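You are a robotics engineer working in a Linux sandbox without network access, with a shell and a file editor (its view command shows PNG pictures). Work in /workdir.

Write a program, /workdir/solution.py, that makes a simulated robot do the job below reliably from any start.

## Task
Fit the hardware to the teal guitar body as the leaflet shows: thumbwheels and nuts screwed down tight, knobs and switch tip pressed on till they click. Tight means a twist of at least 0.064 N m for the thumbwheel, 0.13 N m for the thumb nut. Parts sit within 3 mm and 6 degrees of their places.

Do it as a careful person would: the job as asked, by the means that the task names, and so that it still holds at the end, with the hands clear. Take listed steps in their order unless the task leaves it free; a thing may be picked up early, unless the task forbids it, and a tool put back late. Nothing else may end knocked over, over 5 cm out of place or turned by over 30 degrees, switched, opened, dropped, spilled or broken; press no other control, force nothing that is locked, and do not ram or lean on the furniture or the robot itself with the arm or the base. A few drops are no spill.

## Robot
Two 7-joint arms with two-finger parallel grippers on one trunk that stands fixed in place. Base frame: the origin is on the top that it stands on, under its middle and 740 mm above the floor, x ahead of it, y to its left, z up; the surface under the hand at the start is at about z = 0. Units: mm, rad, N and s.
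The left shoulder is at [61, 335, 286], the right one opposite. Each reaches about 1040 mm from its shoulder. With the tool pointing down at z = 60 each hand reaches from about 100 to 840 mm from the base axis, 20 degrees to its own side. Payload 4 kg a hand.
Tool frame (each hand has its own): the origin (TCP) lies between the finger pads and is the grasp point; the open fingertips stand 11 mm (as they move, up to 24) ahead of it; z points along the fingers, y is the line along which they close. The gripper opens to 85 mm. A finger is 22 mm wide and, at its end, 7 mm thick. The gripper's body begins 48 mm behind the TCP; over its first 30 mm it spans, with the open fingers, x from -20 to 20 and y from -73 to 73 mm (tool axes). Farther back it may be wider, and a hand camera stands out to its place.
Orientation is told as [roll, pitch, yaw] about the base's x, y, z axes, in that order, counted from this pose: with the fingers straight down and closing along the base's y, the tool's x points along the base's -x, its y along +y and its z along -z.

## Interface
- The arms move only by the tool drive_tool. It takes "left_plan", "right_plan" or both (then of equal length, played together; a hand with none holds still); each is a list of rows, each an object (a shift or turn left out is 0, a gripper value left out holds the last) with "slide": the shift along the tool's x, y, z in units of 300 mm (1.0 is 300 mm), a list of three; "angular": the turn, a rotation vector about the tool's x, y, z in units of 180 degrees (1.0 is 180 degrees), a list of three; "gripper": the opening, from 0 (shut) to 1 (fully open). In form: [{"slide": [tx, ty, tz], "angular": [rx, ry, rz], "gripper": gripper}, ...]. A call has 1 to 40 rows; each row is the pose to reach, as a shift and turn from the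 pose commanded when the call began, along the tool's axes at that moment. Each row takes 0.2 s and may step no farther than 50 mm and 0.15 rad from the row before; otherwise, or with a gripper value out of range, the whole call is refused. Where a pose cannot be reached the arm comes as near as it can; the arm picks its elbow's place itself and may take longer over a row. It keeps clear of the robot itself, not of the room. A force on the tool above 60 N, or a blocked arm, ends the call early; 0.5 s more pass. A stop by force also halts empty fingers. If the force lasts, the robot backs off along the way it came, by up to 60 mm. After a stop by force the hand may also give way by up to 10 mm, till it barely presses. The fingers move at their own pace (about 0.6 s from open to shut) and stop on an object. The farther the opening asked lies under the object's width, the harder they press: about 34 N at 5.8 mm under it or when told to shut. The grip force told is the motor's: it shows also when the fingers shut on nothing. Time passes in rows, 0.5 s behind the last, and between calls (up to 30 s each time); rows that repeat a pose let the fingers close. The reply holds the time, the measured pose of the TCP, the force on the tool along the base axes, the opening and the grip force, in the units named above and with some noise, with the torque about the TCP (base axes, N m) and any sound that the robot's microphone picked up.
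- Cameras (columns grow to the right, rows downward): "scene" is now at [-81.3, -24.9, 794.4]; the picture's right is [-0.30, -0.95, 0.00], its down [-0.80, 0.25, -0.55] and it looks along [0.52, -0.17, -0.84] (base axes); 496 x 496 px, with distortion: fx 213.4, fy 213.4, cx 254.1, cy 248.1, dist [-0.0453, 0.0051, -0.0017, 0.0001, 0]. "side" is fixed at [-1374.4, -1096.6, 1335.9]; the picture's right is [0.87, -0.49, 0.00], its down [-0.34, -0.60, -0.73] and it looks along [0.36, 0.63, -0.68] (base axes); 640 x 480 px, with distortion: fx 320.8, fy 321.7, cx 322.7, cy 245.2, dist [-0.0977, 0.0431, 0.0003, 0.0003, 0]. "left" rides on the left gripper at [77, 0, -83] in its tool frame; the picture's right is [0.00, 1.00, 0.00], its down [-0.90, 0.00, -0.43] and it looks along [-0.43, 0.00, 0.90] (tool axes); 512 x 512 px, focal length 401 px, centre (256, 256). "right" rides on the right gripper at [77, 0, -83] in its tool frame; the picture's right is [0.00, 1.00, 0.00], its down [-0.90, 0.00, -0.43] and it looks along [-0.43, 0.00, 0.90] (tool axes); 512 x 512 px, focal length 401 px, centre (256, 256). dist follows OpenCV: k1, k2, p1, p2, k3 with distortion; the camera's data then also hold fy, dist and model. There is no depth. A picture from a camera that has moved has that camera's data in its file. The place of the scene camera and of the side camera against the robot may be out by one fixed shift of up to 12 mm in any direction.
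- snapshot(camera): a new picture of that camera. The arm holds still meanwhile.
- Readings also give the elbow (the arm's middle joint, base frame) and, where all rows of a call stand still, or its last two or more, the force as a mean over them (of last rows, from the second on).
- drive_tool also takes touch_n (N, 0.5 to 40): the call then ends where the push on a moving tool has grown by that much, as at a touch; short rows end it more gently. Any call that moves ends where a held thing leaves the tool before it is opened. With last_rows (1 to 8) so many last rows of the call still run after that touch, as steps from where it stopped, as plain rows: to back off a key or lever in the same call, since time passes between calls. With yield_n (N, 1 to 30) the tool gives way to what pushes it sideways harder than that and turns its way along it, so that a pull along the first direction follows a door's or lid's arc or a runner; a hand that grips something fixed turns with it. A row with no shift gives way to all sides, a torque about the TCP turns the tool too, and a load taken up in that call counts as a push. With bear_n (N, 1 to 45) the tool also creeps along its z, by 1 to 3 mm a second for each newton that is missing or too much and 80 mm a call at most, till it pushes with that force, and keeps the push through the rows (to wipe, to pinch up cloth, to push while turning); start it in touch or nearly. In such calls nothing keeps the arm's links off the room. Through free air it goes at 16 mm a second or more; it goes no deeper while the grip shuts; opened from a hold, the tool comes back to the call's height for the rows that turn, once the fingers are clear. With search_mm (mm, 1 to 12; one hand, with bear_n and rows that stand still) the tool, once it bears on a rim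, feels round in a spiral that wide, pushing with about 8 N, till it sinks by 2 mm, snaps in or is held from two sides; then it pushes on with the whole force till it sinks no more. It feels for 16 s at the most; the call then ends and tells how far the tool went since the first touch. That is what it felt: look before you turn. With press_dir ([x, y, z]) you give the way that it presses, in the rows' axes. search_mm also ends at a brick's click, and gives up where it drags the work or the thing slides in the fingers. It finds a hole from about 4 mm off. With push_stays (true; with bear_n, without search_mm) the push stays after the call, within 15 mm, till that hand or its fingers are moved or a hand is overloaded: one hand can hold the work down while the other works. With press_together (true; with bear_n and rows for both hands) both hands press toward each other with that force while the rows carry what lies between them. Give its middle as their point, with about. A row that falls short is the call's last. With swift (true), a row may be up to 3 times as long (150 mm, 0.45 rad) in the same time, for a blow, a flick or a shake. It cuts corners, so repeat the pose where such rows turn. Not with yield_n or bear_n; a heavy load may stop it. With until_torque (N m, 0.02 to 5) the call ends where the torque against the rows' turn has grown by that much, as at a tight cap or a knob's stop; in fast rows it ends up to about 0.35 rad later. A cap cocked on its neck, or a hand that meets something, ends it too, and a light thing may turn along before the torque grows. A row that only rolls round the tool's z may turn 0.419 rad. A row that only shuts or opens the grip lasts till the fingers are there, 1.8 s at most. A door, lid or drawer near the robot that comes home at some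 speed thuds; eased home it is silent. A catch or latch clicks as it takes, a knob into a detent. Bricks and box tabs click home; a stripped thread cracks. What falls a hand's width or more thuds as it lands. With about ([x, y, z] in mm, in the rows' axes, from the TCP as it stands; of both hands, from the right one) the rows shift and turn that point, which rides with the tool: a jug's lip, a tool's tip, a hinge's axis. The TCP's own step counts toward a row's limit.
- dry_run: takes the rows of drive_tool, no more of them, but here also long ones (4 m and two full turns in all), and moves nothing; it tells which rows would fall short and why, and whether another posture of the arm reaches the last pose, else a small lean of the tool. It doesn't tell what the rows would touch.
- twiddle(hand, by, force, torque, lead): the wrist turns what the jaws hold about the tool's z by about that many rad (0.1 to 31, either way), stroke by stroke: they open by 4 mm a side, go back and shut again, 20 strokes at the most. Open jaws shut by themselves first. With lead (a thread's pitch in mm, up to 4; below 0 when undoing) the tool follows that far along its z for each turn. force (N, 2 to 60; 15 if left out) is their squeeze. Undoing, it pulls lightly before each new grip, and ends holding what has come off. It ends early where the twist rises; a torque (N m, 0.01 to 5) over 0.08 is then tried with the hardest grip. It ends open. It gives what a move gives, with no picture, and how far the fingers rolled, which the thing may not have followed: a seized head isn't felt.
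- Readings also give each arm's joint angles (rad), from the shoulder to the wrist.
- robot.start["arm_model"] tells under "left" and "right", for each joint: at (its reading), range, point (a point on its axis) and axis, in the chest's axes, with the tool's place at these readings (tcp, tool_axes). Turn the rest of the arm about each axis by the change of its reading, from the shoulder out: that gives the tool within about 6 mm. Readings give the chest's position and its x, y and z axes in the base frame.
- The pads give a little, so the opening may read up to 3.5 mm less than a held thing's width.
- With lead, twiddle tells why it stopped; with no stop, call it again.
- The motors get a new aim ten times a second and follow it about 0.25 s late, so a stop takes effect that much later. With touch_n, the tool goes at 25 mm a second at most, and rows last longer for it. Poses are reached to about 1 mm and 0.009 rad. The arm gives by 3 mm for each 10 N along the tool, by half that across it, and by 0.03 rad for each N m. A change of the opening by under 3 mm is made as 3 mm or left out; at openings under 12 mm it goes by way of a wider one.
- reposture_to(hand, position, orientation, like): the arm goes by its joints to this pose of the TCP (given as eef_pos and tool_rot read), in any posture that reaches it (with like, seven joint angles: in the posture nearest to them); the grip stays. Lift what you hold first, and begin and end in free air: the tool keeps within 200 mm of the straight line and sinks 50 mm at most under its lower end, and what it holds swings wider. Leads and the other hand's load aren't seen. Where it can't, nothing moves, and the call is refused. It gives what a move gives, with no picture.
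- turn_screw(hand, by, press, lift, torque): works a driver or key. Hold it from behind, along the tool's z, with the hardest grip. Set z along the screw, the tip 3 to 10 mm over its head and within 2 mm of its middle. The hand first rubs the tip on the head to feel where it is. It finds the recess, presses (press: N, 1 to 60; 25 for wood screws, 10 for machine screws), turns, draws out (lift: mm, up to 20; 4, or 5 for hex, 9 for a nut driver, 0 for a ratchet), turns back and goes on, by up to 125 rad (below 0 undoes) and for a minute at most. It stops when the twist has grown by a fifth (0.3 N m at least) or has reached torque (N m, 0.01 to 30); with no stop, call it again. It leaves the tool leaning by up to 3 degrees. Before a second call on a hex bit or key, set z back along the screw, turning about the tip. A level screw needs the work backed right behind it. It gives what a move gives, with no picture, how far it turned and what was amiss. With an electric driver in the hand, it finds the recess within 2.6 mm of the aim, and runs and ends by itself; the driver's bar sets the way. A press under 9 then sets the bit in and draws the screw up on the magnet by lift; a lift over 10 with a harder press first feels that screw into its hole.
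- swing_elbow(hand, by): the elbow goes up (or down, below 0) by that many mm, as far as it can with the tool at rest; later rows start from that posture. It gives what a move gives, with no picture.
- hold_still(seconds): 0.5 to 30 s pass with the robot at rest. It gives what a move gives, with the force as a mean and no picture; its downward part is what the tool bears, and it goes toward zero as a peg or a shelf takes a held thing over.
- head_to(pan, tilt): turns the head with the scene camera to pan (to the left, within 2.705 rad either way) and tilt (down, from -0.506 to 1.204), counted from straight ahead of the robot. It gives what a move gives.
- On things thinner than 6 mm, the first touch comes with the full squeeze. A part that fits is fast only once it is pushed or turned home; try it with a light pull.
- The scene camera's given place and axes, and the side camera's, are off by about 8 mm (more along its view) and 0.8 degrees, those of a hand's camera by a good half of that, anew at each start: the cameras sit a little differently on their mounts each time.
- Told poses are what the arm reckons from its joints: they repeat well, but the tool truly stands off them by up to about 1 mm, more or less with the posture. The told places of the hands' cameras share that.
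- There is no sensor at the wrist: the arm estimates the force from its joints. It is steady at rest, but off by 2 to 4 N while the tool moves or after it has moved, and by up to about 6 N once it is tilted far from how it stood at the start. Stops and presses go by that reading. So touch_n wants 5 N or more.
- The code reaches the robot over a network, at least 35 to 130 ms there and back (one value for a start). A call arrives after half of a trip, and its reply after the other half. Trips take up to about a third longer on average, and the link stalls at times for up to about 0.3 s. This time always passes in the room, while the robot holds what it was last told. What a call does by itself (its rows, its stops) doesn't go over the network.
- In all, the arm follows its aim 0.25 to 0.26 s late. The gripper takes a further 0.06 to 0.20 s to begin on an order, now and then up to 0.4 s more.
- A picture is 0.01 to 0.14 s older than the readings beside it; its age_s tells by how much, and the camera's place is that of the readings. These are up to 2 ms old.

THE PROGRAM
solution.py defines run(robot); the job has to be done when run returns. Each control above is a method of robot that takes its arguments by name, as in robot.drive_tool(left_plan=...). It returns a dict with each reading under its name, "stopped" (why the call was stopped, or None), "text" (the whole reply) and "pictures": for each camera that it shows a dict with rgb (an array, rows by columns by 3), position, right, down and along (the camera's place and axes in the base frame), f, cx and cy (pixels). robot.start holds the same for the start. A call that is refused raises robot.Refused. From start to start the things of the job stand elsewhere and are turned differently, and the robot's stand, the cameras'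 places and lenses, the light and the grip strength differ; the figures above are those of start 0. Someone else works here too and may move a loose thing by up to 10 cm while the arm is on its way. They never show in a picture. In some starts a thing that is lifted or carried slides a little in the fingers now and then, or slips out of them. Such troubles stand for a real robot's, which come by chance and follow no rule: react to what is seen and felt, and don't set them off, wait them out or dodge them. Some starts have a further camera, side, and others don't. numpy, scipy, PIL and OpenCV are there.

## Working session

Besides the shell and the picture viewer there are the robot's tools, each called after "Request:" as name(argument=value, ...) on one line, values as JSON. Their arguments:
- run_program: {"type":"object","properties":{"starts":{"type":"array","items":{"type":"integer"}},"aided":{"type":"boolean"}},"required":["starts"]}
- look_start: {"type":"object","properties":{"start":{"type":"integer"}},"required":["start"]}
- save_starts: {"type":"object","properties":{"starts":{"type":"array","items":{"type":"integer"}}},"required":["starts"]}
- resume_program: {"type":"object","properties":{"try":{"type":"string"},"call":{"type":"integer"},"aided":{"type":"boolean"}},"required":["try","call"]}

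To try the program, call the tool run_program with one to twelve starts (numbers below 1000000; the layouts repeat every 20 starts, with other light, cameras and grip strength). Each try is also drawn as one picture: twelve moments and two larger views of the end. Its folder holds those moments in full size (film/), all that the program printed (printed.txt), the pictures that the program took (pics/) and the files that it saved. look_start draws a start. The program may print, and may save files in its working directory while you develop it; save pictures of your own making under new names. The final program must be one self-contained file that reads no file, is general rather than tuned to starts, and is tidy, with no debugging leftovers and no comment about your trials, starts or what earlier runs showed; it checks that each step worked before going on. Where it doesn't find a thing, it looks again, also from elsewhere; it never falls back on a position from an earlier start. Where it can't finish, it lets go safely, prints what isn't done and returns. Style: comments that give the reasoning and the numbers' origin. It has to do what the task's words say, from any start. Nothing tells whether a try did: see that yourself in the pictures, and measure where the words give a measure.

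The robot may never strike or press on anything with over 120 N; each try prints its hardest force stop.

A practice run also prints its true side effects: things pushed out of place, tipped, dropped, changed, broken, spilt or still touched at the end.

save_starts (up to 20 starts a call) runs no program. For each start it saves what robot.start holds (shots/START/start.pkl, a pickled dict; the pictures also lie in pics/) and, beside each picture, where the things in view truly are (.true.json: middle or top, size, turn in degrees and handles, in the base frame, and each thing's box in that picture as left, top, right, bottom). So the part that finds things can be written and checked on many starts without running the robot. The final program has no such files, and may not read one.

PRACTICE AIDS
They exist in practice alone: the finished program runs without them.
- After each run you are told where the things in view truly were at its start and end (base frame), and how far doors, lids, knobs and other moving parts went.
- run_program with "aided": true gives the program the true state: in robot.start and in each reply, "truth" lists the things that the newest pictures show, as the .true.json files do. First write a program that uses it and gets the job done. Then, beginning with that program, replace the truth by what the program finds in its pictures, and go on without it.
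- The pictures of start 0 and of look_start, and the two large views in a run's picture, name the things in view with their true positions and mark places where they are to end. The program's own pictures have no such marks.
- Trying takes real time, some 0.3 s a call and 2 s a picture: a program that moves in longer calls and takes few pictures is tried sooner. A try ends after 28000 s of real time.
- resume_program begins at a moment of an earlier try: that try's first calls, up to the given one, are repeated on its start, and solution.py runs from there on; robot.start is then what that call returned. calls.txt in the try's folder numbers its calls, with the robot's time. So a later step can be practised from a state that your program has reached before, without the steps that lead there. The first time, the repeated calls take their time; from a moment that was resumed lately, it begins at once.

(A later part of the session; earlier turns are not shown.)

```bash
cd /workdir; cat src/i_grips.py; head -c 20000 src/j_bench.py
```

```text
# ---------------------------------------------------------------- grips

SPARE = 10.0    # how much wider than a part the fingers open for it
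QUARTER = math.pi / 2

# Where the fingers may close on a part, in its frame: the camera's heading, the width between the pads,
# the place between them, and how far above its underside the fingertips end. The cost ranks the choices.
Hold = collections.namedtuple('Hold', 'cost heading width x y low')
# The risk is what a grip costs more if the part is to go onto its seat with it, and not just onto the table.
Grip = collections.namedtuple('Grip', 'cost width tool risk')
Choice = collections.namedtuple('Choice', 'cost pose')
LEANS = (0, 0.15, -0.15, 0.3, -0.3, 0.45, -0.45, 0.6, -0.6, 0.75, 0.9)


def holds(kind):
    if kind in (BRIDGE, TAILPIECE):
        return [Hold(abs(y) / 25, QUARTER, 2 * kind.half[0], 0, y, kind.low) for y in (0, -18, 18, -33, 33)]
    if kind in PICKUPS:
        return [Hold(0, QUARTER, 38, 0, 0, kind.low), Hold(0.2, 0, 70, 0, 0, kind.low)]
    if kind is RING:
        # Beside the bridge there is no room for a finger, so a ring may also go by its 10 mm end wall,
        # with the inner finger above the pickup.
        return ([Hold(abs(y) / 25, QUARTER, 48, 0, y, kind.low) for y in (0, -20, 20)]
                + [Hold(1.2 + abs(x) / 10, 0, 10.2, x, y, 4.5) for x in (0, -9, 9) for y in (-40.9, 40.9)]
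                + [Hold(2.6, QUARTER, 4.3, x, y, 4.5) for x in (-21.9, 21.9) for y in (-20, 20)])
    if kind is GUARD:
        # One pad lies flat on its straight edge, 22 mm from its origin.
        return [Hold(abs(x) / 25, heading, width, x, 22 - width / 2, kind.low)
                for heading in (0, math.pi) for x, width in ((0, 45.4), (-30, 42.8), (25, 47))]
    # Next to a wall a round part is taken nearer to the pads' edge.
    return [Hold(min(abs(x) / 2, 3), 0, 2 * kind.outline[0, 0], x, 0, kind.low) for x in (0, -5, 5, -11, 11)]


def end_holds(part):
    """Holds near one end of a long part, which leave the other end to the other hand."""
    kind = part.kind
    if kind is GUARD:
        return [hold._replace(y=-hold.y if part.inverted else hold.y) for hold in holds(kind) if hold.x]
    width, low = kind.height if part.lies else 2 * kind.half[0], max(kind.low, part.posture.height - 20)
    return [Hold(0, heading, width, 0, y, low) for heading in (-QUARTER, QUARTER) for y in (-23, 23)]


def lying_holds(kind):
    """Holds across and along a part that lies on its side."""
    across, low = 2 * (kind.half[1] if kind.period else kind.outline[0, 0]), max(1.3, kind.half[0] - 8)
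    return [Hold(0, k * QUARTER, width, 0, 0, low) for k, width in enumerate([across, kind.height] * 2)]


def tool_for(hold, lean, corner):
    """The tool's pose with the pads' lowest corner at the hold's height, this far along the heading."""
    axes = tool_axes(hold.heading, lean)
    lowest = turn_z(hold.heading)[:, 0] * corner + [hold.x, hold.y, hold.low]
    return Pose(lowest - axes @ [-math.copysign(PAD_HALF, lean), 0, tip_reach(hold.width)], axes)


def sloped(tool, width, slope):
    """The tool turned about its fingertips till the line between them has this slope.

    The lower finger stays as low as it was, counting its back, 13 mm out while it is open."""
    tips, closing = Pose(UP * tip_reach(width)), tool.R[:, 1]
    axes = turn((math.asin(closing[2]) - slope) * unit(np.cross(UP, closing))) @ tool.R
    rise = (width / 2 + 13) * abs(slope) - width / 2 * abs(closing[2])
    return Pose((tool @ tips).p + UP * rise, axes) @ tips.inverse()


def pushers(part, way):
    """Choices of pose for the shut fingers, 18 mm behind a part that is to go this way."""
    frame, choices = upright(part.middle * [1, 1, 0], math.atan2(way[1], way[0])), []
    points = frame.local(part.pose.apply(part.kind.edges.points))
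    # The fingertips just clear the mat; behind an edge that stands higher they may clear the rest's foot or ribs.
    lows = MAT_TOP + np.array([13.1] if part.on_rim else [1.1, 5.1, 13.1])
    for y, low in itertools.product((0, -5, 5, -10, 10), lows):
        met = points[abs(points[:, 1] - y) < 14]
        back = met[:, 0].min()
        if abs(y) < np.ptp(points[:, 1]) / 3 and (low < 4 or met[met[:, 0] < back + 3, 2].max() > low + 3):
            # A fingertip that slopes up towards the part would ride over it.
            choices += [Choice(2 * abs(lean) + 4 * abs(y) / part.kind.radius + low / 10,
                               frame @ tool_for(Hold(0, k * QUARTER, 0, back - 18, y, low), lean, corner))
                        for lean, corner in ((0, -11), (0.15, -11), (-0.15, 11), (0.3, 0), (-0.3, 0), (0.6, 0))
                        for k in range(4) if lean * math.cos(k * QUARTER) < 0.1]
    return choices


def gripped(tool, part):
    """The part's pose in the tool's frame once the pads have set it square between them."""
    held = tool.inverse() @ part.pose
    closing = held.R[1]
    square = unit(closing * ([0, 0, 1] if abs(closing[2]) > 0.7 else [1, 1, 0]))
    pivot = Pose((0, held.local(UP * tip_reach(0))[1] * bool(part.kind.period), part.kind.height / 2))
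    return held @ pivot @ Pose(R=turn(np.cross(square, closing))) @ pivot.inverse()


def grips(part, by_an_end=False):
    """The ways to grip a part, in its level frame, the best first."""
    kind, found = part.kind, []
    on_side = part.lies and not by_an_end
    # The fingertips reach 3 mm down a standing part, or half way; at a lying one 2 mm past its axis.
    highest = kind.half[0] - 2 if on_side else max(part.posture.height - 3, part.posture.height / 2)
    choices = lying_holds(kind) if on_side else end_holds(part) if by_an_end else holds(kind)
    # Raised by 2.2 mm the fingertips clear the mat's edge beside a part on the bare table.
    # They reach past a thin part's underside only while it lies on its rest.
    rises = (0, 1.3, 1.1 - kind.low) if kind.rest else (0, 2.2, 4)
    for hold, rise in itertools.product(choices, rises):
        hold = hold._replace(cost=hold.cost + rise / 4, low=hold.low + rise)
        # At a thin part's mere edge a leaning pad touches in one point: the pickguard droops, the switch ring escapes.
        shallow = kind.rest and hold.low > 0
        if hold.low > highest:
            continue
        for lean in (0,) if shallow and kind is SWITCH_RING else LEANS:
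            # A leaning pad reaches deepest at its corner. That is brought near the middle, where the pad's
            # edge is then at most 1.8 mm higher.
            corner = -math.copysign(min(6, 1.8 / math.tan(abs(lean))) if lean else PAD_HALF, lean)
            # A round part is touched only at its middle, so the pad has to cover that.
            inset = -(corner + hold.x) * math.copysign(1, lean)
            if kind.period or 0.5 < inset < 17.5 and hold.low + inset * math.tan(abs(lean)) < highest + 1.1:
                cost = hold.cost + 0.3 * bool(lean) + 2.5 * abs(lean)
                risk = math.inf if abs(lean) > 0.6 else 3 if shallow and lean else 0
                found.append(Grip(cost, hold.width, tool_for(hold, lean, corner), risk))
        if on_side and hold.heading == math.pi:
            # Taken at 62 degrees towards its underside, it stands when the hand leans 28 degrees the other way.
            # The pads cover 6.5 mm of a round part's length and stay clear of the table both times.
            cover = kind.height / 2 if kind.period else 6.5
            for lean in (1.08, 0.96, 0.84):
                corner = cover - kind.height / 2 - (kind.half[0] - hold.low) / math.tan(lean)
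                cost = hold.cost + 0.5 + 3 * (1.08 - lean)
                found.append(Grip(cost, hold.width, tool_for(hold, lean, corner), math.inf))
    return sorted(found, key=lambda grip: grip.cost)


# ---------------------------------------------------------------- getting about over the bench

HIGH = 305.0    # with the TCP this high the fingers pass over everything on the bench
# Places on the table to look at, in the body's frame: parts lie up to 520 mm along and 310 mm across from it.
SURVEY = [(-520, -90), (-520, 90), (-370, 230), (-370, 0), (-370, -230), (-170, -230), (-170, 0), (-170, 230),
          (40, -230), (260, -230), (260, 0), (260, 230), (440, 230), (440, 0), (440, -230)]
# Views for calibrating a camera: the wrist's roll, the lean, the distance, and the place on the body.
# Different rolls tell the camera's shift from the body's, different leans its tilt from its shift.
CALIBRATION = [(-1.9, 0, 200, 60, 25), (-1.3, 0.5, 230, 90, -25), (-0.6, -0.2, 180, 40, 0), (0, 0.5, 190, 30, 30),
               (0, 0.1, 160, 70, -30), (0.6, -0.2, 240, 60, 0), (1.3, 0.5, 200, 40, -25), (1.9, 0, 190, 80, 25)]

Move = collections.namedtuple('Move', 'cost arm part width pick target')
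EASY = 2.2      # the cost up to which no better move is looked for
NO_CHOICE = Choice(math.inf, None)
cost_of = operator.attrgetter('cost')


def aimed(spot, heading, lean, distance=None):
    """The tool pose from which the hand's camera looks at spot; with no distance, from HIGH."""
    axes = tool_axes(heading, lean)
    along, offset = axes @ HAND_CAMERA.R[:, 2], axes @ HAND_CAMERA.p
    return Pose(spot - (distance or (spot[2] - offset[2] - HIGH) / along[2]) * along - offset, axes)


class Bench:
    """What is known of the bench, and how the arms get about over it."""

    def __init__(self, robot):
        self.robot = robot
        self.arms = [Arm(robot, 'left'), Arm(robot, 'right')]
        self.body = None
        self.room = None
        self.parts = []
        self.rest = []          # the prisms of REST
        self.overviews = []
        self.first_views = []   # the survey's pictures,
        self.origins = []       # and the parts as they stood in them
        self.phantoms = []      # what looked like a part from afar but not from near, once for each time
        self.failures = []      # (arm, tool pose) for each that did not work out

    # ---- obstacles

    def things(self, but=None):
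        """All that has a known shape, as prisms."""
        loads = [arm.load for arm in self.arms]
        shapes = [(OUTLINE, 0, 0)] + FITTINGS
        return ([Prism(self.body.apply(lifted(polygon, 0)), self.body.p[2] + top, 0.7) for polygon, _, top in shapes]
                + self.rest + [part.prism() for part in self.parts if part is not but and part not in loads])

    def obstacles(self, but=None):
        everywhere = box(4000, 4000)
        if self.room is not None:
            floors = [Prism(everywhere, 0), Prism(self.room.mat, MAT_TOP, 8)]
            return ROBOT_FEET + MAST + self.things(but) + [self.room] + floors
        # Before the survey all is taken as filled up to the leaflet's height, and the wall as close behind it.
        wall = [] if self.body is None else [Prism(box(2000, 4000, self.body.p[0] + 1350), 2000)]
        return ROBOT_FEET + MAST + wall + [Prism(everywhere, 270)]

    def obstacles_at(self, part):
        """The room's map keeps 6 mm or more off things. For a part that is hard to get at, 5 of them are given up."""
        room = copy.copy(self.room)
        room.margin -= 5 * (part.misses > 1)
        return [room if obstacle is self.room else obstacle for obstacle in self.obstacles(part)]

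    def other(self, arm):
        return self.arms[arm is self.arms[0]]

    def idle_arm(self, arm):
        """The other arm as it will stand while this one works."""
        other = self.other(arm)
        return other.rods(other.parking(), other.elbow_for(other.parking())[1])

    @staticmethod
    def clearance(arm, poses, hand, obstacles, margin=0.0, rises=(0,)):
        """For each pose, the least gap to the obstacles at any of these rises above it."""
        centres, radii = arm.balls(poses, hand)
        # Most things are lower than 90 mm and far from all that comes so low. Leaving them out saves time.
        low = np.vstack([poses[0].p, centres[centres[..., 2] - radii < 90]])[:, :2]
        reach = np.linalg.norm(low - low[0], axis=1).max() + radii.max() + AMPLE
        near = [thing for thing in obstacles if not isinstance(thing, Prism) or thing.top + margin > 90
                or math.dist(thing.middle, low[0]) < thing.radius + thing.margin + reach]
        centres = centres + np.reshape(rises, (-1, 1, 1, 1)) * UP
        return np.min([thing.gaps(centres, radii + margin).min((0, 2)) for thing in near], 0)

    def bad_luck(self, arm, pose):
        """What has failed once is tried in another way if there is one."""
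        return sum(1.5 for failed, failure in self.failures
                   if failed is arm and math.dist(failure.p[:2], pose.p[:2]) < 15 and failure.gap(pose)[1] < 0.35)

    def ranked(self, arm, choices, hand, obstacles, margin=0.0, rises=(0,)):
        """The choices of pose that are in reach and free, with the cost of their strain and lack of room added."""
        choices = [Choice(cost + max(arm.strain(pose), arm.strain(pose.shifted(min(rises[-1], 50) * UP))), pose)
                   for cost, pose in choices]
        choices = [choice for choice in choices if choice.cost < math.inf]
        if not choices:
            return []
        gaps, own_gaps = (self.clearance(arm, [pose for _, pose in choices], hand, group, margin, rises)
                          for group in (obstacles, self.idle_arm(arm) + COLUMNS + MAST))
        # The robot keeps up to 26 mm more from itself than these balls and rods do.
        crowding = 2 * np.maximum(0, 1 - gaps / AMPLE) ** 2 + 4 * np.maximum(0, 1 - own_gaps / 30) ** 2
        return sorted((Choice(cost + more + self.bad_luck(arm, pose), pose) for (cost, pose), more, gap
                       in zip(choices, crowding, np.minimum(gaps, own_gaps)) if gap > 0), key=cost_of)

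    # ---- travel

    def go(self, arm, goal, but=None):
        """Take the arm to goal by a free way, with the other arm parked."""
        self.park(self.other(arm))
        self.travel(arm, goal, but)

    def park(self, arm):
        for azimuth in (1.2, 1.0, 1.4):
            if not arm.parked:
                with contextlib.suppress(OutOfReach):
                    self.travel(arm, arm.parking(azimuth))
                    arm.parked = True

    def travel(self, arm, goal, but=None):
        arm.raise_elbow()
        other = self.other(arm)
        with self.attempt(arm, goal):
            rows = self.way(arm, goal, other.rods(other.pose, other.read('elbow')) + self.obstacles(but))
            if rows is None:
                raise OutOfReach(f'the {arm.name} arm has no free way to {goal.p.round()}')
            arm.parked = False
            stopped = arm.drive(rows[1:])
            if stopped:
                raise Trouble(f'the {arm.name} arm was stopped on its way: {stopped}')

    @contextlib.contextmanager
    def attempt(self, arm, pose):
        """Trouble in this block counts against the pose, unless it is that a part has slipped."""
        try:
            yield
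        except Trouble:
            self.failures += [(arm, pose)] * (not arm.lost_load)
            raise

    def way(self, arm, goal, obstacles):
        """Rows from the arm's aim to goal that are free and that the robot accepts, or None.

        Close to the robot the way up may be barred, so there are stops to go by: a step forward from
        either end, and low over the body, from where ways lead under the other arm and past the mast."""
        hand, begun = arm.hand(), [[arm.aim]]

        def onward(rows, stop):
            legs = itertools.islice(self.legs(arm, rows[-1], stop, hand, obstacles), 6)
            return first(rows + leg for leg in legs if arm.can_follow(rows + leg))

        def before(pose):
            return [pose.shifted(120 * turn_z(angle)[:, 0]) for angle in (0, -0.8, 0.8)]

        rows = onward(begun[0], goal)
        if rows or self.room is None:
            return rows
        middles = [Pose(self.body.p + UP * 85, tool_axes(heading)) for heading in np.arange(8) * math.pi / 4]
        for stops in (before(arm.aim), middles, before(goal)):
            starts = begun[::-1]
            for _, stop in self.ranked(arm, [Choice(0, stop) for stop in stops], hand, obstacles, 7)[:2]:
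                with contextlib.suppress(OutOfReach):
                    there = first(onward(start, stop) for start in starts)
                    rows = there and onward(there, goal)
                    log('   by way of', stop.p, bool(there), bool(rows))  # DEV
                    if rows:
                        return rows
                    begun += [there] if there else []
        return None

    @staticmethod
    def legs(arm, start, goal, hand, obstacles):
        """Rows that go up, across and down: the lowest first, but last those that pass nearer than 7 mm."""
        def gaps(poses, margin):
            centres, radii = arm.balls(poses, hand)
            return (obstacle.gaps(centres, radii + margin).min() for obstacle in obstacles)

        # To each thing the way may come as near as its ends are.
        least = {margin: np.minimum(0, np.subtract(list(gaps([start, goal], margin)), 0.5)) for margin in (0, 3)}
        least[7] = np.zeros(len(obstacles))

        def free(poses, margin):
            return all(gap > limit for gap, limit in zip(gaps(poses, margin), least[margin]))

        top, narrow = max(start.p[2], goal.p[2]), []
        for height in [top] + [z for z in (top + 35, 130, 210, 310, 380) if z > top + 20]:
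            leave, arrive = arm.raised(start, height), arm.raised(goal, height)
            up, down = straight(start, leave), straight(arrive, goal)
            if not free(up + down, 0):
                continue
            distance, angle = leave.gap(arrive)
            for across in arm.crossings(leave, arrive, height):
                if distance < 2 and angle < 0.02 and len(across) == 2 or free(across, 7):
                    yield paced(up) + paced(across) + paced(down)
                else:
                    narrow.append((up, across, down))
        yield from (paced(up) + paced(across) + paced(down) for up, across, down in narrow if free(across, 3))

    # ---- looking round

    def look_from(self, arm, choices):
        """A picture from the best of these poses that the arm gets to, in a list; none if there is no such pose."""
        for _, pose in self.ranked(arm, choices, arm.hand(), self.obstacles(), 9)[:3]:
            with contextlib.suppress(OutOfReach):
                self.go(arm, pose)
                if arm.load is None and arm.width < FULL_OPEN - 3 and pose.p[2] > HIGH - 1:
                    arm.grip(FULL_OPEN)
                return [arm.look()]
        log('   no view')  # DEV
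        return []

    def overview(self, arm, spot):
        """Look at a place from high up, as straight down as the arm allows."""
        roll = arm.polar(arm.aim)[5]
        poses = [(lean, aimed(spot, heading, lean)) for heading in np.arange(16) * math.pi / 8
                 for lean in (-0.3, -0.15, 0, 0.2, 0.45, 0.65, 0.85)]
        return self.look_from(arm, [Choice(2 * abs(lean - CAMERA_TILT) + 0.2 * abs(arm.polar(pose)[5] - roll), pose)
                                    for lean, pose in poses])

    def nearer_arm(self, spot):
        return min(self.arms, key=lambda arm: np.linalg.norm(spot - arm.shoulder))

    def survey_spots(self):
        return [self.body.apply([u, v, -BODY_TOP]) for u, v in SURVEY]

    def find_body(self):
        """Find the body with the head's camera; failing that, with the arms out of the way and the head turned."""
        grid, yaws = Grid((0, -800), (800, 800), 5), np.radians(np.arange(-180, 180, 4))
        score, body = spot_body(View(self.robot.start['pictures']['scene']), grid, yaws)
        for pan in (0, -0.6, 0.6):
            if score > 0.6:
                break
            for arm in self.arms:
                self.park(arm)
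            self.robot.head_to(pan=pan, tilt=1.0)
            picture = self.robot.snapshot(camera='scene')['pictures']['scene']
            score, body = max((score, body), spot_body(View(picture), grid, yaws), key=lambda match: match[0])
        if score < 0.4:
            raise Trouble('the teal body is not in view')
        self.body = body

    def refind_body(self, arm):
        """Look at the whole body from above, in case it has been moved. Returns the pictures."""
        views = self.overview(arm, self.body.p)
        for view in views:
            score, body = respot_body(view, self.body, 130)
            log('body from above', score, body.p, body.yaw)  # DEV
            if score > 0.45:
                self.set_body(body)
        return views

    def set_body(self, body):
        self.body = body
        for part in self.parts:
            if part.seat is not None:
                part.pose = body @ part.seat

    def calibrate(self, arm):
        for _ in range(3):
            views = []
            for roll, best, distance, u, v in CALIBRATION:
                poses = [(lean, aimed(self.body.apply([u, v, 0]), heading, lean, distance))
                         for heading in np.arange(24) * math.pi / 12 for lean in (-0.2, 0, 0.25, 0.5)]
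                views += self.look_from(arm, [Choice(2 * (abs(arm.polar(pose)[5] - roll) + abs(lean - best)), pose)
                                              for lean, pose in poses])
            if len(views) > 3:
                mount, body, share = calibrate(views, self.body)
                log('calibrated', arm.name, mount[:3], np.degrees(mount[3:]), body.p, np.degrees(body.yaw), share, len(views))  # DEV
                if share > 0.75:
                    arm.mount = mount
                    self.set_body(body)
                    return
            self.refind_body(arm)
        raise Trouble(f'the {arm.name} camera does not show the recesses of the body where they should be')

    def survey(self):
        """Map the bench from high up, calibrate both hand cameras on the body, and find the parts."""
        self.find_body()
        seen = {}
        for arm in self.arms:
            seen[arm] = self.refind_body(arm)
            spots = [spot for spot in self.survey_spots() if self.nearer_arm(spot) is arm]
            for spot in spots[::-arm.side]:
                seen[arm] += self.overview(arm, spot)
            arm.grey = mat_colour(seen[arm], self.body)
            for view in seen[arm]:
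                view.grey = arm.grey
            self.overviews += seen[arm]
        self.map_room()
        for arm in self.arms[::-1]:
            self.calibrate(arm)
            for view in seen[arm]:
                view.remount(arm.mount)
        postures = [(kind.standing, 1 + kind.rest) for kind in LEAFLET_ORDER] + [(TIP.lying, 1)]
        self.adopt(search(self.overviews, postures, self.room, False), 0.42)
        self.first_views, self.origins = list(self.overviews), [part.prism() for part in self.parts]
        self.room = None
        self.map_room()
        log_state(self)  # DEV

    def map_room(self):
        prisms = self.origins + self.rest + [part.prism() for part in self.parts]
        self.room = Room(self.overviews, self.body, prisms, self.room)

    def look_round(self, part):
        """Room that no camera has looked through counts as filled, so more pictures may open a way to a part."""
        for by in ((0, 0, 0), (50, 0, 0), (0, 50, 0), (-50, 0, 0), (0, -50, 0)):
            self.overviews += self.overview(self.nearer_arm(part.middle), part.middle + by)
        self.map_room()

    def free_seats(self, kind):
        return [seat for seat in kind.seats if not any(part.home is seat for part in self.parts)]

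    def could_be(self, part):
        """Whether a part seen here is still missing, is on the table or the body, and is not where another is."""
        kind, middle = part.kind, part.middle
        # The table begins under the robot.
        on_table = -30 < middle[0] < self.room.wall and abs(self.body.local(middle)[0]) < BENCH_HALF
        # It is high up over the body and low away from it; at the body's side it may lean on that.
        apart = self.things()[0].gaps(middle[None] * [1, 1, 0], 1.0)[0]
        borne = middle[2] > 30 if apart < 0 else middle[2] < 30 or apart < kind.radius and middle[2] < 55
        if self.origins:
            # It may have fallen across another part, and a ring may lie round one.
            taken = any(math.dist(other.middle[:2], middle[:2]) < 3 + other.kind.half[0] / 2
                        for other in self.parts if kind is not RING or other.kind is RING)
        else:
            # Parts are laid out apart.
            core = np.vstack([middle, middle + 0.8 * (part.pose.apply(kind.corners) - middle)]) * [1, 1, 0]
            taken = any(other.prism().gaps(core, 0.01).min() < 0 for other in self.parts)
        on_seat = any(np.linalg.norm((self.body.local(middle) - seat.p)[:2]) < 7 for seat in self.free_seats(kind))
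        return (on_table and borne and (on_seat or not taken) and len(self.doubts(part)) < 2
                and len(kind.seats) > sum(other.kind is kind for other in self.parts))

    def adopt(self, found, least):
        """Take over the best of these (score, part). Returns whether there was any."""
        count = len(self.parts)
        for score, part in sorted(found, key=lambda item: -item[0]):
            if score > least and self.could_be(part):
                self.ground(part)
                part.misses = max((other.misses for other in self.doubts(part)), default=0)
                self.parts.append(part)
                log('found', part.kind.name, part.middle, round(part.frame.yaw, 2), 'lies' * int(part.lies), 'inverted' * int(part.inverted), score)  # DEV
        guard = first(part for part in self.parts if part.kind is GUARD and 8 < part.frame.p[2] < 20)
        if guard and not self.rest:
            floor = self.room.floor(guard.middle)
            self.rest = [Prism(guard.frame.apply(lifted(polygon, 0)), floor + top, 0.7) for polygon, top in REST]
        return len(self.parts) > count

    def behind_body(self, points, eye):
        """The share of the points that the body hides from this eye."""
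        body = self.things()[0]
        depths, rays = body.top - points[:, 2:], eye - points
        covered = body.gaps((points + rays * depths / rays[:, 2:]) * [1, 1, 0], 0.1) < 0
        return np.mean(covered & (depths[:, 0] > 5))

    def likelihood(self, part, views):
        """0 to 1. A part looks right from all sides, is hardly inside other things, and is new since the survey."""
        posture, edges, views = part.posture, part.posture.edges.moved(part.frame), part.showing(views)
        views = [view for view in views if self.behind_body(edges.points, view.camera.p) <= 0.25] or views
        if not views:
            return 0.0
        frame, match = locate(views, part.kind.edges.moved(posture.offset), part.frame,
                              [1, 1, 0.5, 0, 0, 0.05 * bool(posture.period)])
        part.pose = frame @ posture.offset
        # It may be hidden or in the glare in some of the pictures.
        score = np.quantile(match * [paint_fits(view, posture, frame) for view in views], 0.6)
        crowded = min(thing.gaps(part.middle[None], 0.0)[0] for thing in ROBOT_FEET + [self.room]) < 0
        if self.displaced(part):
            shifts = np.array(list(itertools.product(span(3, 1.5), span(3, 1.5), [0])))
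            before = max(agreement(view, edges, shifts).max() for view in self.first_views) / len(edges.points)
            # Mere grain agrees by up to 0.3. Something is left of the score, as the survey may have missed it.
            score *= 1 - np.clip(before - 0.3, 0, 0.45)
        return score * (0.6 if crowded else 1) * (0.8 if len(views) < 2 else 1)

    def displaced(self, part):
        return 
```

```bash
cd /workdir; tail -c +20001 src/j_bench.py
```

```text
all(math.dist(origin.middle, part.middle[:2]) > 10 for origin in self.origins)

    def doubts(self, part):
        """The phantoms for each time that this part has been looked for in vain at its place."""
        return [other for other in self.phantoms
                if other.kind is part.kind and math.dist(other.middle, part.middle) < 10]

    def ground(self, part):
        """Planning goes by the floors' true heights, so the few mm that pictures are off are taken out."""
        corners = part.pose.apply(part.kind.corners)
        foot = corners[corners[:, 2].argmin()] if part.leans else part.frame.p
        floor = self.room.floor(foot)
        for level in (floor, floor + part.kind.rest * (not part.leans), self.body.p[2]):
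            if abs(level - foot[2]) < 4:
                part.pose = part.pose.shifted(UP * (level - foot[2]))
                break

    def seek(self, kind, near=None):
        """Look for a missing part round the place where it last was, and then all over the bench."""
        postures = [(posture, floor) for posture in kind.postures for floor in (1, self.body.p[2])]
        postures += [(kind.standing, 1 + kind.rest)] * bool(kind.rest)
        spots = sorted(self.survey_spots() + [self.body.p], key=lambda spot: self.nearer_arm(spot).parked)
        rounds = [spots[k:k + 4] for k in range(0, len(spots), 4)]
        if near is not None:
            rounds[:0] = near + [(0, 0, 0), (40, 40, 0)], near + [(110, 0, 0), (0, 130, 0), (-110, 0, 0), (0, -130, 0)]
        views, guesses = [], [Part(kind, self.body @ seat) for seat in self.free_seats(kind)]
        for places in rounds:
            new = [view for spot in places for view in self.overview(self.nearer_arm(spot), spot * [1, 1, 0])]
            views += new
            guesses += [part for _, part in search(new, postures, self.room, True) if self.could_be(part)][:10]
            found = sorted(((self.likelihood(part, views), part) for part in guesses), key=lambda item: -item[0])
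            # It may also lean or lie on something. Any shape fits better with so much freedom, hence the 0.1.
            leaning = [part.tilted(part.showing(views)) for _, part in found[:6] if len(part.showing(views)) > 1]
            found += [(self.likelihood(part, views) - 0.1, part) for part in leaning]
            log('seek', kind.name, [(round(float(s), 2), *p.middle.round().tolist(), round(np.degrees(arccos(p.pose.R[2, 2])))) for s, p in sorted(found, key=lambda i: -i[0])[:3]])  # DEV
            # Parts come to 0.65 and more, look-alikes to under 0.5; a doubtful one is tried only in the end.
            if self.adopt(found, 0.33 if places is rounds[-1] else 0.55):
                return
        self.phantoms.clear()
        raise Trouble(f'no {kind.name} is to be seen on the bench')

    # ---- choosing grips

    def easiest(self, arm, poses, hand, obstacles, margin=0.0):
        """Of these tool poses, the one that is best reached straight from above."""
        choices = [Choice(0, pose) for pose in poses]
        return first(self.ranked(arm, choices, hand, obstacles, margin, (0, 15, 40, 75))) or NO_CHOICE

    def handiest(self, poses, hand, obstacles):
        """The arm that gets best to one of these poses, and that pose. Changing arms takes time."""
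        choices = {arm: self.easiest(arm, poses, hand, obstacles) for arm in self.arms}
        arm = min(choices, key=lambda arm: choices[arm].cost + 0.3 * arm.parked)
        if choices[arm].pose is None:
            raise OutOfReach(f'neither hand gets to {poses[0].p.round()}')
        return arm, choices[arm].pose

    @staticmethod
    def releases(kind, held, target):
        """The tool poses that put a part held like this at target, with the hand on top and the fingers level."""
        _, across, along = (target.R[2] @ kind.turns @ held.R.T).T
        return [target @ Pose(R=axes) @ held.inverse() for axes in kind.turns[(abs(across) < 0.15) & (along < -0.44)]]

    def placing(self, arm, kind, held, width, target, obstacles, margin=0.0):
        """The tool pose at which to let go. It may be a little high where the fingers have no room."""
        # On the body a part has to be 2.5 mm into its guide before it is let go.
        guided = max(0, kind.entry - self.body.local(target.p)[2] - 2.5)
        best, poses = NO_CHOICE, self.releases(kind, held, target)
        for drop in (0, 2.2, 3.45, 5.4, 7.3, 10):
            if drop <= guided and 0.15 * drop < best.cost:
                cost, pose = self.easiest(arm, [pose.shifted(drop * UP) for pose in poses],
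                                          hand_balls(width, SPARE), obstacles, margin)
                best = min(best, Choice(cost + 0.15 * drop, pose), key=cost_of)
        return best

    def moves(self, part, targets, but=None):
        """For each of the targets that the part can be taken to in one grip, the easiest way to do so."""
        obstacles, options, frame = self.obstacles_at(but or part), grips(part, part.overturned), part.frame
        turns = [frame] if part.lies else [frame @ alike for alike in part.kind.alike]
        nominal = [(frame @ grip.tool).inverse() @ part.pose for grip in options]
        # If the fingers cannot be square to a leaning or thin part, one may stay over the mat or the rest's foot.
        slopes = (0, 0.05, -0.05, 0.12, -0.12) if part.leans else (0.05, -0.05) if part.kind.rest else ()
        if part.kind.rest and not self.displaced(part):
            # It overhangs its rest on all sides.
            obstacles, slopes = [obstacle for obstacle in obstacles if obstacle not in self.rest], ()

        @functools.cache
        def picking(k, arm):
            width, poses = options[k].width, [turned @ options[k].tool for turned in turns]
            for slope in (None, *slopes):
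                tried = poses if slope is None else [sloped(pose, width, slope) for pose in poses]
                cost, pose = self.easiest(arm, tried, hand_balls(width, SPARE), obstacles)
                if pose is not None:
                    return Choice(cost + 5 * abs(slope or 0), pose)
            return NO_CHOICE

        for target in targets:
            best = Move(math.inf, None, part, 0, None, target)
            to_seat = part.stands and target.p[2] > BODY_TOP / 2
            for (k, grip), arm in itertools.product(enumerate(options), self.arms):
                cost = grip.cost + 0.3 * arm.parked + (grip.risk if to_seat else 0)
                if cost >= best.cost or not self.releases(part.kind, nominal[k], target):
                    continue
                more, pick = picking(k, arm)
                if cost + more < best.cost:
                    # The true grip will be up to half a mm off the planned one.
                    more += self.placing(arm, part.kind, gripped(pick, part), grip.width, target, obstacles, 0.5).cost
                    best = min(best, Move(cost + more, arm, part, grip.width, pick, target), key=cost_of)
            if best.arm:
                yield best

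    def free_spots(self, part, near):
        """Level, roomy places on the table for this part, the handiest first and 60 mm apart."""
        room, radius = self.room, part.kind.radius
        points = room.grid.at(0)[::2, ::2][room.flat[::2, ::2] > radius + 8]
        gaps = [thing.gaps(points, radius + 20) for thing in self.things(part) + ROBOT_FEET + [room]]
        # To take it up again a hand needs room higher up too, and is at ease 300 to 540 mm from its shoulder.
        gaps = np.min(gaps + [room.gaps(points + 110 * UP, 65)], 0)
        reach = np.min([abs(np.linalg.norm((points - arm.shoulder)[:, :2], axis=1) - 420) for arm in self.arms], 0)
        costs = np.linalg.norm((points - near)[:, :2], axis=1) - 6 * np.minimum(gaps, 30) + 3 * np.maximum(reach, 120)
        spots = []
        for k in np.argsort(costs):
            if gaps[k] > 0 and len(spots) < 20 and all(math.dist(points[k], spot) > 60 for spot in spots):
                spots.append(points[k] + UP * room.floor(points[k]))
        return spots

    def by_the_table(self, part, target, layings):
        """The best move to one of these poses on the table, rated by the harder of it and the move after it."""
        best, found = None, 0
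        for move in self.moves(part, layings):
            laid = Part(part.kind, move.target)
            if best is None or move.cost < best.cost:
                after = (target if laid.stands else laid.pose if laid.overturned else
                         laid.frame if laid.lies else laid.frame @ part.kind.lying.offset)
                for onward in self.moves(laid, [after], part):
                    move = move._replace(cost=max(move.cost, onward.cost))
                    best, found = min(best or move, move, key=cost_of), found + (move.cost < 6)
            # The more fair ones have been tried, the less is to be hoped for from the rest.
            if best and best.cost < EASY + 0.3 * max(0, found - 4):
                break
        return best

    def next_move(self, part, seat):
        """Straight to its seat if one grip does it with ease; else by way of the table if that is easier.

        A part that leans settles anyhow as the fingers shut, so it is always laid flat first."""
        kind, target = part.kind, self.body @ seat
        if part.overturned and not part.leans:
            return first(self.moves(part, [part.pose]))
        best = first(self.moves(part, [target] * (part.stands and not part.leans)))
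        spots = self.free_spots(part, (part.middle + target.p) / 2)
        # What cannot be stood up in one grip is first laid on its side where a hand can lean towards it,
        # or else taken as it is to where there is more room.
        offsets = [Pose()] + [kind.lying.offset] * (part.inverted and not part.overturned)
        offsets += [part.frame.inverse() @ part.pose] * (not part.stands)
        for extra, offset in enumerate(offsets, 1):
            if best is None or best.cost > EASY + extra:
                period = 2 * math.pi if abs(offset.R[2, 2]) < 0.5 else kind.period or 0.1
                layings = [upright(spot, yaw) @ offset for spot in spots for yaw in np.arange(0, period, math.pi / 4)]
                move = self.by_the_table(part, target, layings)
                if move and (best is None or move.cost + extra < best.cost):
                    best = move._replace(cost=move.cost + extra)
        return best

    def ways_out(self, part):
        """Straight ways over the table that leave a part with more room, as (cost, way)."""
        room, lengths = self.room, np.arange(0, 91, 6)
        things = self.things(part) + ROBOT_FEET + [room]
        points = part.pose.apply(part.kind.edges.points[::3]) * [1, 1, 0] + 3 * UP
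        for angle in np.arange(24) * math.pi / 12:
            ways = lengths[:, None] * turn_z(part.frame.yaw + angle)[:, 0]
            path = points + ways[:, None]
            gaps = np.min([thing.gaps(path, 0.1) for thing in things], 0)
            hits, on_mat = (gaps < 0).mean(1), room.grid.lookup(room.on_mat, path).any(1)
            # It must not run into more than it touches now, nor from the bare table against the mat's edge.
            free = np.cumsum((hits > hits[0] + 0.02) | (on_mat > on_mat[0])) == 0
            worth = (np.minimum(gaps.min(1), 30) + np.minimum(room.grid.lookup(room.flat, path).min(1), 15)
                     + np.minimum(room.gaps(path.mean(1) + 110 * UP, 65), 0) - lengths / 8)
            tipping = 20 * part.on_rim * abs(math.cos(angle)) * (lengths > 12)
            gain = (worth - worth[0] + tipping) * free
            if gain.max() > 2:
                # Pushed slantwise, a long part mostly just turns.
                yield bool(part.kind.period) * abs(math.sin(2 * angle)) - gain.max() / 10, ways[gain.argmax()]

    def best_shove(self, part):
        """The best push for a part that cannot be gripped where it is, from one tool pose to another, or None."""
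        found, hand, obstacles = [], hand_balls(0), self.obstacles_at(part)
        for (cost, way), arm in itertools.product(self.ways_out(part), self.arms):
            for more, start in self.ranked(arm, pushers(part, way), hand, obstacles + [part.prism()], 0, (0, 15, 40)):
                end = start.shifted(way + 10 * unit(way))
                if self.clearance(arm, straight(start, end, 5), hand, obstacles).min() > 0 and arm.strain(end) < 2:
                    found.append(Move(cost + more, arm, part, 0, start, end))
                    break
        return min(found, key=cost_of, default=None)
```

```bash
cd /workdir; head -c 19000 src/k_work.py
```

```text
# ---------------------------------------------------------------- measuring from near

HOVER = 22.0    # how far over a thing the hand stops to look
# Shifts of the hand for a second picture, the best first. Set back by 55 mm the camera is nearly over the thing.
SIDE_STEPS = [(-55, 0, 5), (-55, 0, 40), (-30, 45, 25), (-30, -45, 25), (0, 45, 40), (0, -45, 40), (45, 0, 40),
              (0, 0, 70)]


class Inspector(Bench):
    """Measures parts and seats with the camera of the hand that is going to work on them."""

    def hover_over(self, part, pose):
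        """pose raised till the fingertips are HOVER above the part."""
        return pose.shifted(UP * (part.prism().top + HOVER - pose.apply([0, 0, tip_reach(0)])[2]))

    def look_twice(self, arm, hover, points, but=None):
        """Two pictures of these points for depth, the second from hover.

        The tool's axes stay as they will be for the work, so that errors of arm and camera cancel."""
        heading = turn_z(math.atan2(hover.R[1, 0], hover.R[0, 0]))
        poses = [hover.shifted(heading @ shift) for shift in SIDE_STEPS]
        views = self.look_from(arm, [
            Choice(k / 2 + 5 * (1 - share + self.behind_body(points, pose.apply(HAND_CAMERA.p))), pose)
            for k, (pose, share) in enumerate(zip(poses, arm.would_show(poses, points))) if share > 0.2])
        self.go(arm, hover, but)
        return views + [arm.look()]

    def missing(self, part):
        self.parts.remove(part)
        self.phantoms.append(part)
        print(f'The {part.kind.name} is not at {part.middle[:2].round()}; looking for it.')
        self.seek(part.kind, part.middle)

    def refit_loose(self, arm, part, hover):
        """Measure a loose part. Returns the last picture that shows it, or None if the part is not there."""
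        kind, before, doubts = part.kind, part.pose, self.doubts(part)
        views = self.look_twice(arm, hover, before.apply(kind.corners), part)
        if part.prism().top < self.body.p[2] - 5:
            for view in views:
                view.cover(view.project(self.body.apply(lifted(OUTLINE, 0))).astype(np.int32))
        views, floor = part.showing(views, 0.15) or views, self.room.floor(part.middle)
        match = part.measure(views, kind.edges, 6, span(1.5, 1.5), floor).mean()
        if len(kind.marks) and not part.lies:
            # Glare may hide the marks too, but then their edges still match.
            marked = any(shows_marks(view, kind, part.frame) for view in views)
            if marked if part.inverted else not marked and match < 0.6:
                part.swap_ends()
                match = part.measure(views, kind.edges, 3, span(1.5, 1.5), floor).mean()
        if match < 0.5 and not kind.period:
            # A round part may be caught on a shaft at any angle.
            pose, other_match = part.tumbled(views)
            if other_match > max(0.5, match + 0.1):
                part.pose, part.ends_known, part.ends_tried, match = pose, False, False, other_match
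        paint = max(paint_fits(view, part.posture, part.frame) for view in views)
        log('loose', kind.name, 'at', part.middle, 'off', part.pose.p - before.p, round(wrap(part.pose.yaw - before.yaw), 3), 'match', match, 'paint', round(paint, 2))  # DEV
        log_fit(views, kind, part.pose)  # DEV
        if match > 0.5 and part.stands and self.mistaken(part, views):
            return None
        # Good fits match by 0.65 and more. What has been found here a second time is believed more readily.
        if match < (0.35 if doubts else 0.5) or paint < 0.3 * (match < 0.7 or not doubts):
            part.pose = before
            self.missing(part)
            return None
        if kind in PRESSED_ON and not part.lies:
            if all(part.shows_hole(view, 0 if part.inverted else kind.height) for view in views) != part.inverted:
                part.swap_ends()
        return views[-1]

    def mistaken(self, part, views):
        """Whether it has the colours of the kind with the same outline, which glare hides from afar."""
        def paint(kind):
            return np.mean([paint_fits(view, kind.standing, part.frame) for view in views])

        twin = first(kind for kind in LEAFLET_ORDER if kind is not part.kind and kind.radius == part.kind.radius)
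        if twin is None or paint(twin) < paint(part.kind) + 0.3 or not self.free_seats(twin):
            return False
        log('mistaken', part.kind.name, paint(part.kind), paint(twin))  # DEV
        # If that makes one too many of that kind, the others are in doubt and will be looked for anew.
        if sum(other.kind is twin for other in self.parts) == len(twin.seats):
            self.parts = [other for other in self.parts if other.kind is not twin or other.seat is not None]
        part.kind = twin
        self.ground(part)
        return True

    def look_closely(self, part, headings):
        """refit_loose with the camera towards one of these headings; beside the body from higher up."""
        opening, place = min(2 * part.kind.radius + 30, FULL_OPEN), upright(part.middle, part.frame.yaw)
        poses = [self.hover_over(part, place @ Pose(R=tool_axes(heading, lean)) @ Pose(-UP * 24))
                 for heading in headings for lean in (-0.25, 0)]
        best = [pose for pose in poses if self.behind_body(part.top_edges, pose.apply(HAND_CAMERA.p)) <= 0.25]
        for tried, rise in itertools.product(filter(None, (best, poses)), (0, 30)):
            with contextlib.suppress(OutOfReach):
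                arm, hover = self.handiest([pose.shifted(rise * UP) for pose in tried], hand_balls(opening),
                                           self.obstacles(part))
                arm.grip(opening)
                return self.refit_loose(arm, part, hover)
        raise OutOfReach(f'neither hand gets over the {part.kind.name}')

    def tell_ends(self, part):
        """Look at one end of a lying part to see whether that is the one with the hole, if a hand gets there."""
        kind, part.ends_tried = part.kind, True
        view = self.look_closely(part, [end + skew for end in (0, math.pi) for skew in (0, -0.3, 0.3, -0.55, 0.55)])
        if view is not None:
            facing_top = part.pose.local(view.camera.p)[2] > 0
            if part.shows_hole(view, kind.height * facing_top) == facing_top:
                part.swap_ends()
            part.ends_known = True
            self.ground(part)

    def refit_held(self, arm, view):
        """Measure how the part sits between the pads, where it may have slid or turned. Returns the match."""
        kind, tool = arm.load.kind, view.tool
        pads = tool @ Pose(UP * (tip_reach(arm.width) - 4))
        own = pads.inverse() @ tool @ arm.held
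        normal = unit(np.cross(tool.R[:, 1], pads.p - view.camera.p))
        axes = np.column_stack([normal, tool.R[:, 1], np.cross(normal, tool.R[:, 1])])
        # One picture does not tell how far away the part is, so that is left out of the fit.
        skew = 0.01 * bool(kind.period)
        fits = []
        for pitch, play in (((0,), 0.002), (span(0.44, 0.04), 0.03)):
            spread = [1, 0.6, 0.02, skew, play, skew]
            pose, _ = locate([view], kind.edges.moved(own), pads, spread, axes, x=span(8), pitch=pitch)
            # The grip is known to 0.35 mm. What the part is off by more, it has slid downwards.
            off = (pose.p - pads.p) @ normal
            way = 0.35 ** 2 * normal + max(0, 4 * off ** 2 - 0.35 ** 2) * normal[2] * UP
            pose = pose.shifted(off * (way / (way @ normal) - normal))
            fits.append(locate([view], kind.edges.moved(own), pose, spread, axes))
        log('held', kind.name, *[x for pose, match in fits for x in (pads.local(pose.p), Rotation.from_matrix(pads.R.T @ pose.R).as_rotvec(degrees=True), match, '|')])  # DEV
        (straight_on, plain_match), (turned, match) = fits
        arm.held = gripped(tool, Part(kind, (turned if match[0] > plain_match[0] + 0.1 else straight_on) @ own))
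        log_fit([view], kind, tool @ arm.held)  # DEV
        return max(match[0], plain_match[0])

    def landmarks(self, views):
        """The edges of the body and of the fitted parts that these pictures can show."""
        fitted = [part for part in self.parts if part.seat is not None]
        shapes = [(None, LANDMARKS.moved(self.body))] + [(part, part.kind.proud.moved(part.pose)) for part in fitted]
        kept = []
        for owner, edges in shapes:
            rays = np.array([unit(view.camera.p - edges.points) for view in views])
            points = edges.points + rays * np.array([0, 3, 7, 12, 18, 26])[:, None, None, None]
            shown = np.any([view.shows(view.project(edges.points)) for view in views], 0)
            for part in fitted:
                if part is not owner:
                    shown &= part.prism().gaps(points, 0.01).min((0, 1)) > 0
            kept.append(edges[shown])
        return join(kept)

    def refit_body(self, views, seat, kind, poses, least=0.45):
        """Measure the body's pose at a seat, past a part of this kind with these poses in the pictures.

        Returns whether it is about where it was."""
        views = [copy.copy(view) for view in views]
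        for view, pose in zip(views, poses):
            view.usable = view.usable.copy()
            for corners in kind.blocks:
                view.hide(pose.apply(corners), 4)
        at = self.body @ seat
        edges = self.landmarks(views).moved(at.inverse())
        found, match = locate(views, edges, at, [1, 1, 1, 0, 0, 0.01],
                              x=span(4), y=span(4), z=span(1), yaw=span(0.01, 0.01))
        log('body', 'off', found.p - at.p, round(np.degrees(wrap(found.yaw - at.yaw)), 2), 'match', match, 'points', len(edges.points))  # DEV
        if match.max() >= least:
            self.set_body(found @ seat.inverse())
        return match.max() >= least

    def regain_body(self, arm):
        """Find the body from above, and then its fittings. Returns whether it has been moved."""
        before, views = self.body, self.refind_body(arm)
        views += self.look_from(arm, [Choice(abs(lean - 0.3), aimed(self.body.p, heading, lean, 260))
                                      for heading in np.arange(12) * math.pi / 6 for lean in (0, 0.3, 0.6)])
        if views:
            edges = self.landmarks(views).moved(self.body.inverse())
            found, _ = locate(views, edges, self.body, [1, 1, 1, 0, 0, 0.01],
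                              x=span(9, 1.5), y=span(9, 1.5), yaw=span(0.06, 0.012))
            log('regained', found.p - before.p, np.degrees(found.yaw - before.yaw), _)  # DEV
            self.set_body(found)
        distance, angle = before.gap(self.body)
        return distance > 3 or angle > 0.02

    def home_for(self, part, seat):
        """Of the poses on the seat that look alike, the one that is nearest to the part's."""
        return min((self.body @ seat @ alike for alike in part.kind.alike), key=lambda pose: pose.gap(part.pose)[1])

    def examine(self, arm, hover, part, seat):
        """Measure where a part is on its seat, and count it as fitted if all is right."""
        kind = part.kind
        views = self.look_twice(arm, hover, part.pose.apply(kind.corners), part)
        if not self.refit_body(views, seat, kind, [part.pose] * 2) and self.regain_body(arm):
            raise Trouble('the body has been moved')
        part.pose = home = self.home_for(part, seat)
        match = part.measure(views, kind.proud, 2, np.arange(-2, kind.entry - seat.p[2] + 2), home.p[2] - 1)
        off, angle = home.local(part.pose.p), home.gap(part.pose)[1]
        log('seat', kind.name, 'off', off, 'angle', round(np.degrees(angle), 1), 'match', match)  # DEV
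        log_fit(views, kind, part.pose)  # DEV
        if match.mean() < 0.4:
            self.missing(part)
        # Of the 3 mm and 6 degrees allowed, 0.6 mm and 2 degrees are left for the measurement's own error.
        elif np.linalg.norm(off * [1, 1, off[2] > 0]) < 2.4 and angle < 0.07:
            if part.fast or kind not in (*THREADS, *PRESSED_ON):
                part.home, part.seat = seat, self.body.inverse() @ part.pose


# ---------------------------------------------------------------- the work

STAND_OFF = 150.0   # how far back one hand waits before it takes a part from the other


def corner_first(kind, entry, held):
    """Tool poses that hook a pickup into its cavity or a ring over its pickup, from where their rims are level.

    They have 0.6 mm of play a side, and caught on a rim they turn in the fingers and wedge. Tilted, one
    corner enters with 2 mm to spare; laid against its mate it then guides the rest as the part levels out."""
    level, side = entry @ held, -1 if kind is RING else 1
    # The corner that is away from the hand, so that the tilt lifts the hand and stands it up.
    x, y, _ = np.where(level.local(entry.apply(-UP * 100)) < 0, 1, -1)
    corner = Pose((19 * x, 35 * y, 0))
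    steps = (1, -1.5, 3), (1, -1.5, -2.5), (1, 1.3, -2.5), (0.5, 1.3, -2.5), (0, 1.3, -2.5), (0, 0, -4)
    return [level @ corner @ Pose((side * out * x, side * out * y, z), turn(tilt * np.array([-0.065 * y, 0.11 * x, 0])))
            @ corner.inverse() @ held.inverse() for tilt, out, z in steps]


class Fitter(Inspector):
    """Picks, places, screws and presses, and looks whether each has worked."""

    # ---- taking and putting down

    def take(self, move):
        """Returns whether the hand now holds the part."""
        arm, part = move.arm, move.part
        planned, bearing = part.frame, (part.posture, part.leans)
        arm.grip(move.width + SPARE)
        if self.refit_loose(arm, part, self.hover_over(part, move.pick)) is None:
            return False
        pick = part.frame @ planned.inverse() @ move.pick
        # A slight tilt is not in the frame, but tells at the end of a long part.
        out = pick.apply(UP * tip_reach(move.width)) - part.middle
        pick = pick.shifted(UP * (out @ (part.frame.R[:, 2] - part.up)))
        distance, angle = pick.gap(move.pick)
        if distance > 4 or angle > 0.1 or (part.posture, part.leans) != bearing:
            self.ground(part)
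            return False
        part.misses += 1
        with self.attempt(arm, pick):
            if not arm.can_follow(straight(arm.aim, pick)):
                raise OutOfReach(f'the {arm.name} arm does not get down to the {part.kind.name}')
            above = self.hover_over(part, pick).p[2] - HOVER - pick.p[2]
            arm.approach(pick, (above + 11, above + 3))
            unloaded = arm.lift
            short = arm.feel(pick, step=3)
            log('down', round(short, 2), arm.pose.p - pick.p, 'lift', arm.lift)  # DEV
            if short > 2:
                raise Trouble(f'the fingers met something {short:.0f} mm above the grip on the {part.kind.name}')
            arm.grip(move.width + 4)
            tips = pick.apply(hand_balls(move.width)[:, :3])[:, 2].min()
            if part.kind.rest and tips > part.pose.apply(part.kind.corners)[:, 2].min():
                # Off its rest, a thin part is held only by fingertips that slide along the ground.
                arm.feel(pick.shifted(-UP * 4), step=1)
                log('floor', arm.pose.p - pick.p, arm.lift - unloaded)  # DEV
                arm.ease(unloaded)
            self.shut(arm, part, move.width, pick)
        arm.slide(arm.aim.shifted(UP * 36))
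        return True

    @staticmethod
    def shut(arm, part, width, pick):
        arm.grip(0)
        arm.settle()
        log('shut', round(arm.width, 1), 'of', width, 'moved', arm.pose.p - pick.p, 'lift', arm.lift)  # DEV
        # The pads give, so the opening reads up to 3.5 mm less than the width.
        if not -4.5 < arm.width - width < 2:
            raise Trouble(f'the fingers shut to {arm.width:.0f} mm on a {part.kind.name} of {width:.0f} mm')
        # The pads bring the part to their middle; the other two ways it stays as the hand met it.
        arm.load, arm.across, arm.holding = part, width, arm.width
        arm.held = gripped(pick, part).shifted(arm.pose.local(pick.p) * [1, 0, 1])

    def let_go(self, arm):
        """Open the fingers and go straight up, clear of the part."""
        part, arm.load = arm.load, None
        part.pose, part.ends_tried, part.tries, part.misses = arm.pose @ arm.held, False, 0, 0
        arm.grip(arm.across + SPARE)
        arm.slide(self.hover_over(part, arm.aim))

    def put_down(self, arm, target):
        """Stand or lay what the hand holds on the table."""
        part = arm.load
        _, pose = self.placing(arm, part.kind, arm.held, arm.across, target, self.obstacles())
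        if pose is None:
            raise Trouble(f'there is no room to put the {part.kind.name} down')
        release = pose @ arm.held
        self.go(arm, pose.shifted(UP * 40))
        self.refit_held(arm, arm.look())
        pose = release @ arm.held.inverse()
        arm.approach(pose, (18, 6))
        unloaded = arm.lift
        arm.feel(pose.shifted(-UP * 1.2))
        log('put down', round(arm.pose.p[2] - pose.p[2] + 1.2, 2), arm.lift - unloaded)  # DEV
        arm.ease(unloaded)
        self.let_go(arm)
        part.pose = Pose(part.pose.p, release.R).shifted(UP * (self.room.floor(part.middle) - part.frame.p[2]))

    def set_aside(self, arm):
        """Put what the hand holds down wherever there is room, upright if the grip allows."""
        kind, spots = arm.load.kind, self.free_spots(arm.load, (arm.pose.p + arm.shoulder) / 2)
        for posture, spot, k in itertools.product((kind.standing, kind.lying, kind.inverted), spots, range(4)):
            if arm.load is not None:
                with contextlib.suppress(Trouble):
                    self.put_down(arm, upright(spot, k * QUARTER) @ posture.offset)
                arm.check_load()

    def shove(self, move):
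        """Push a part over the table with the shut fingertips, and see where it has got to."""
        arm, start = move.arm, move.pick
        rows = straight(start, move.target, 4)
        arm.grip(0)
        with self.attempt(arm, start):
            self.go(arm, start.shifted(UP * 40))
            arm.approach(start, (18, 6))
            unloaded, low = arm.lift, start.apply(hand_balls(0)[:, :3])[:, 2].min() < 4
            if arm.feel(start.shifted(-UP * 6 * low)) > 1 + 6 * low:
                raise Trouble(f'the fingers do not get down behind the {move.part.kind.name}')
            arm.ease(unloaded)
        if low:
            # They keep 0.8 mm above the ground that they have touched, and step up or down at the mat's edge.
            tips = np.array([row.apply(UP * tip_reach(0)) for row in rows])
            floors = MAT_TOP * (Prism(self.room.mat, BODY_TOP, 13).gaps(tips, 0.1) < 0)
            rises = arm.aim.p[2] - start.p[2] + 0.8 + floors - floors[0]
            rows = [row.shifted(UP * rise) for row, rise in zip(rows, rises)]
        arm.drive(rows, touch_n=12)
```

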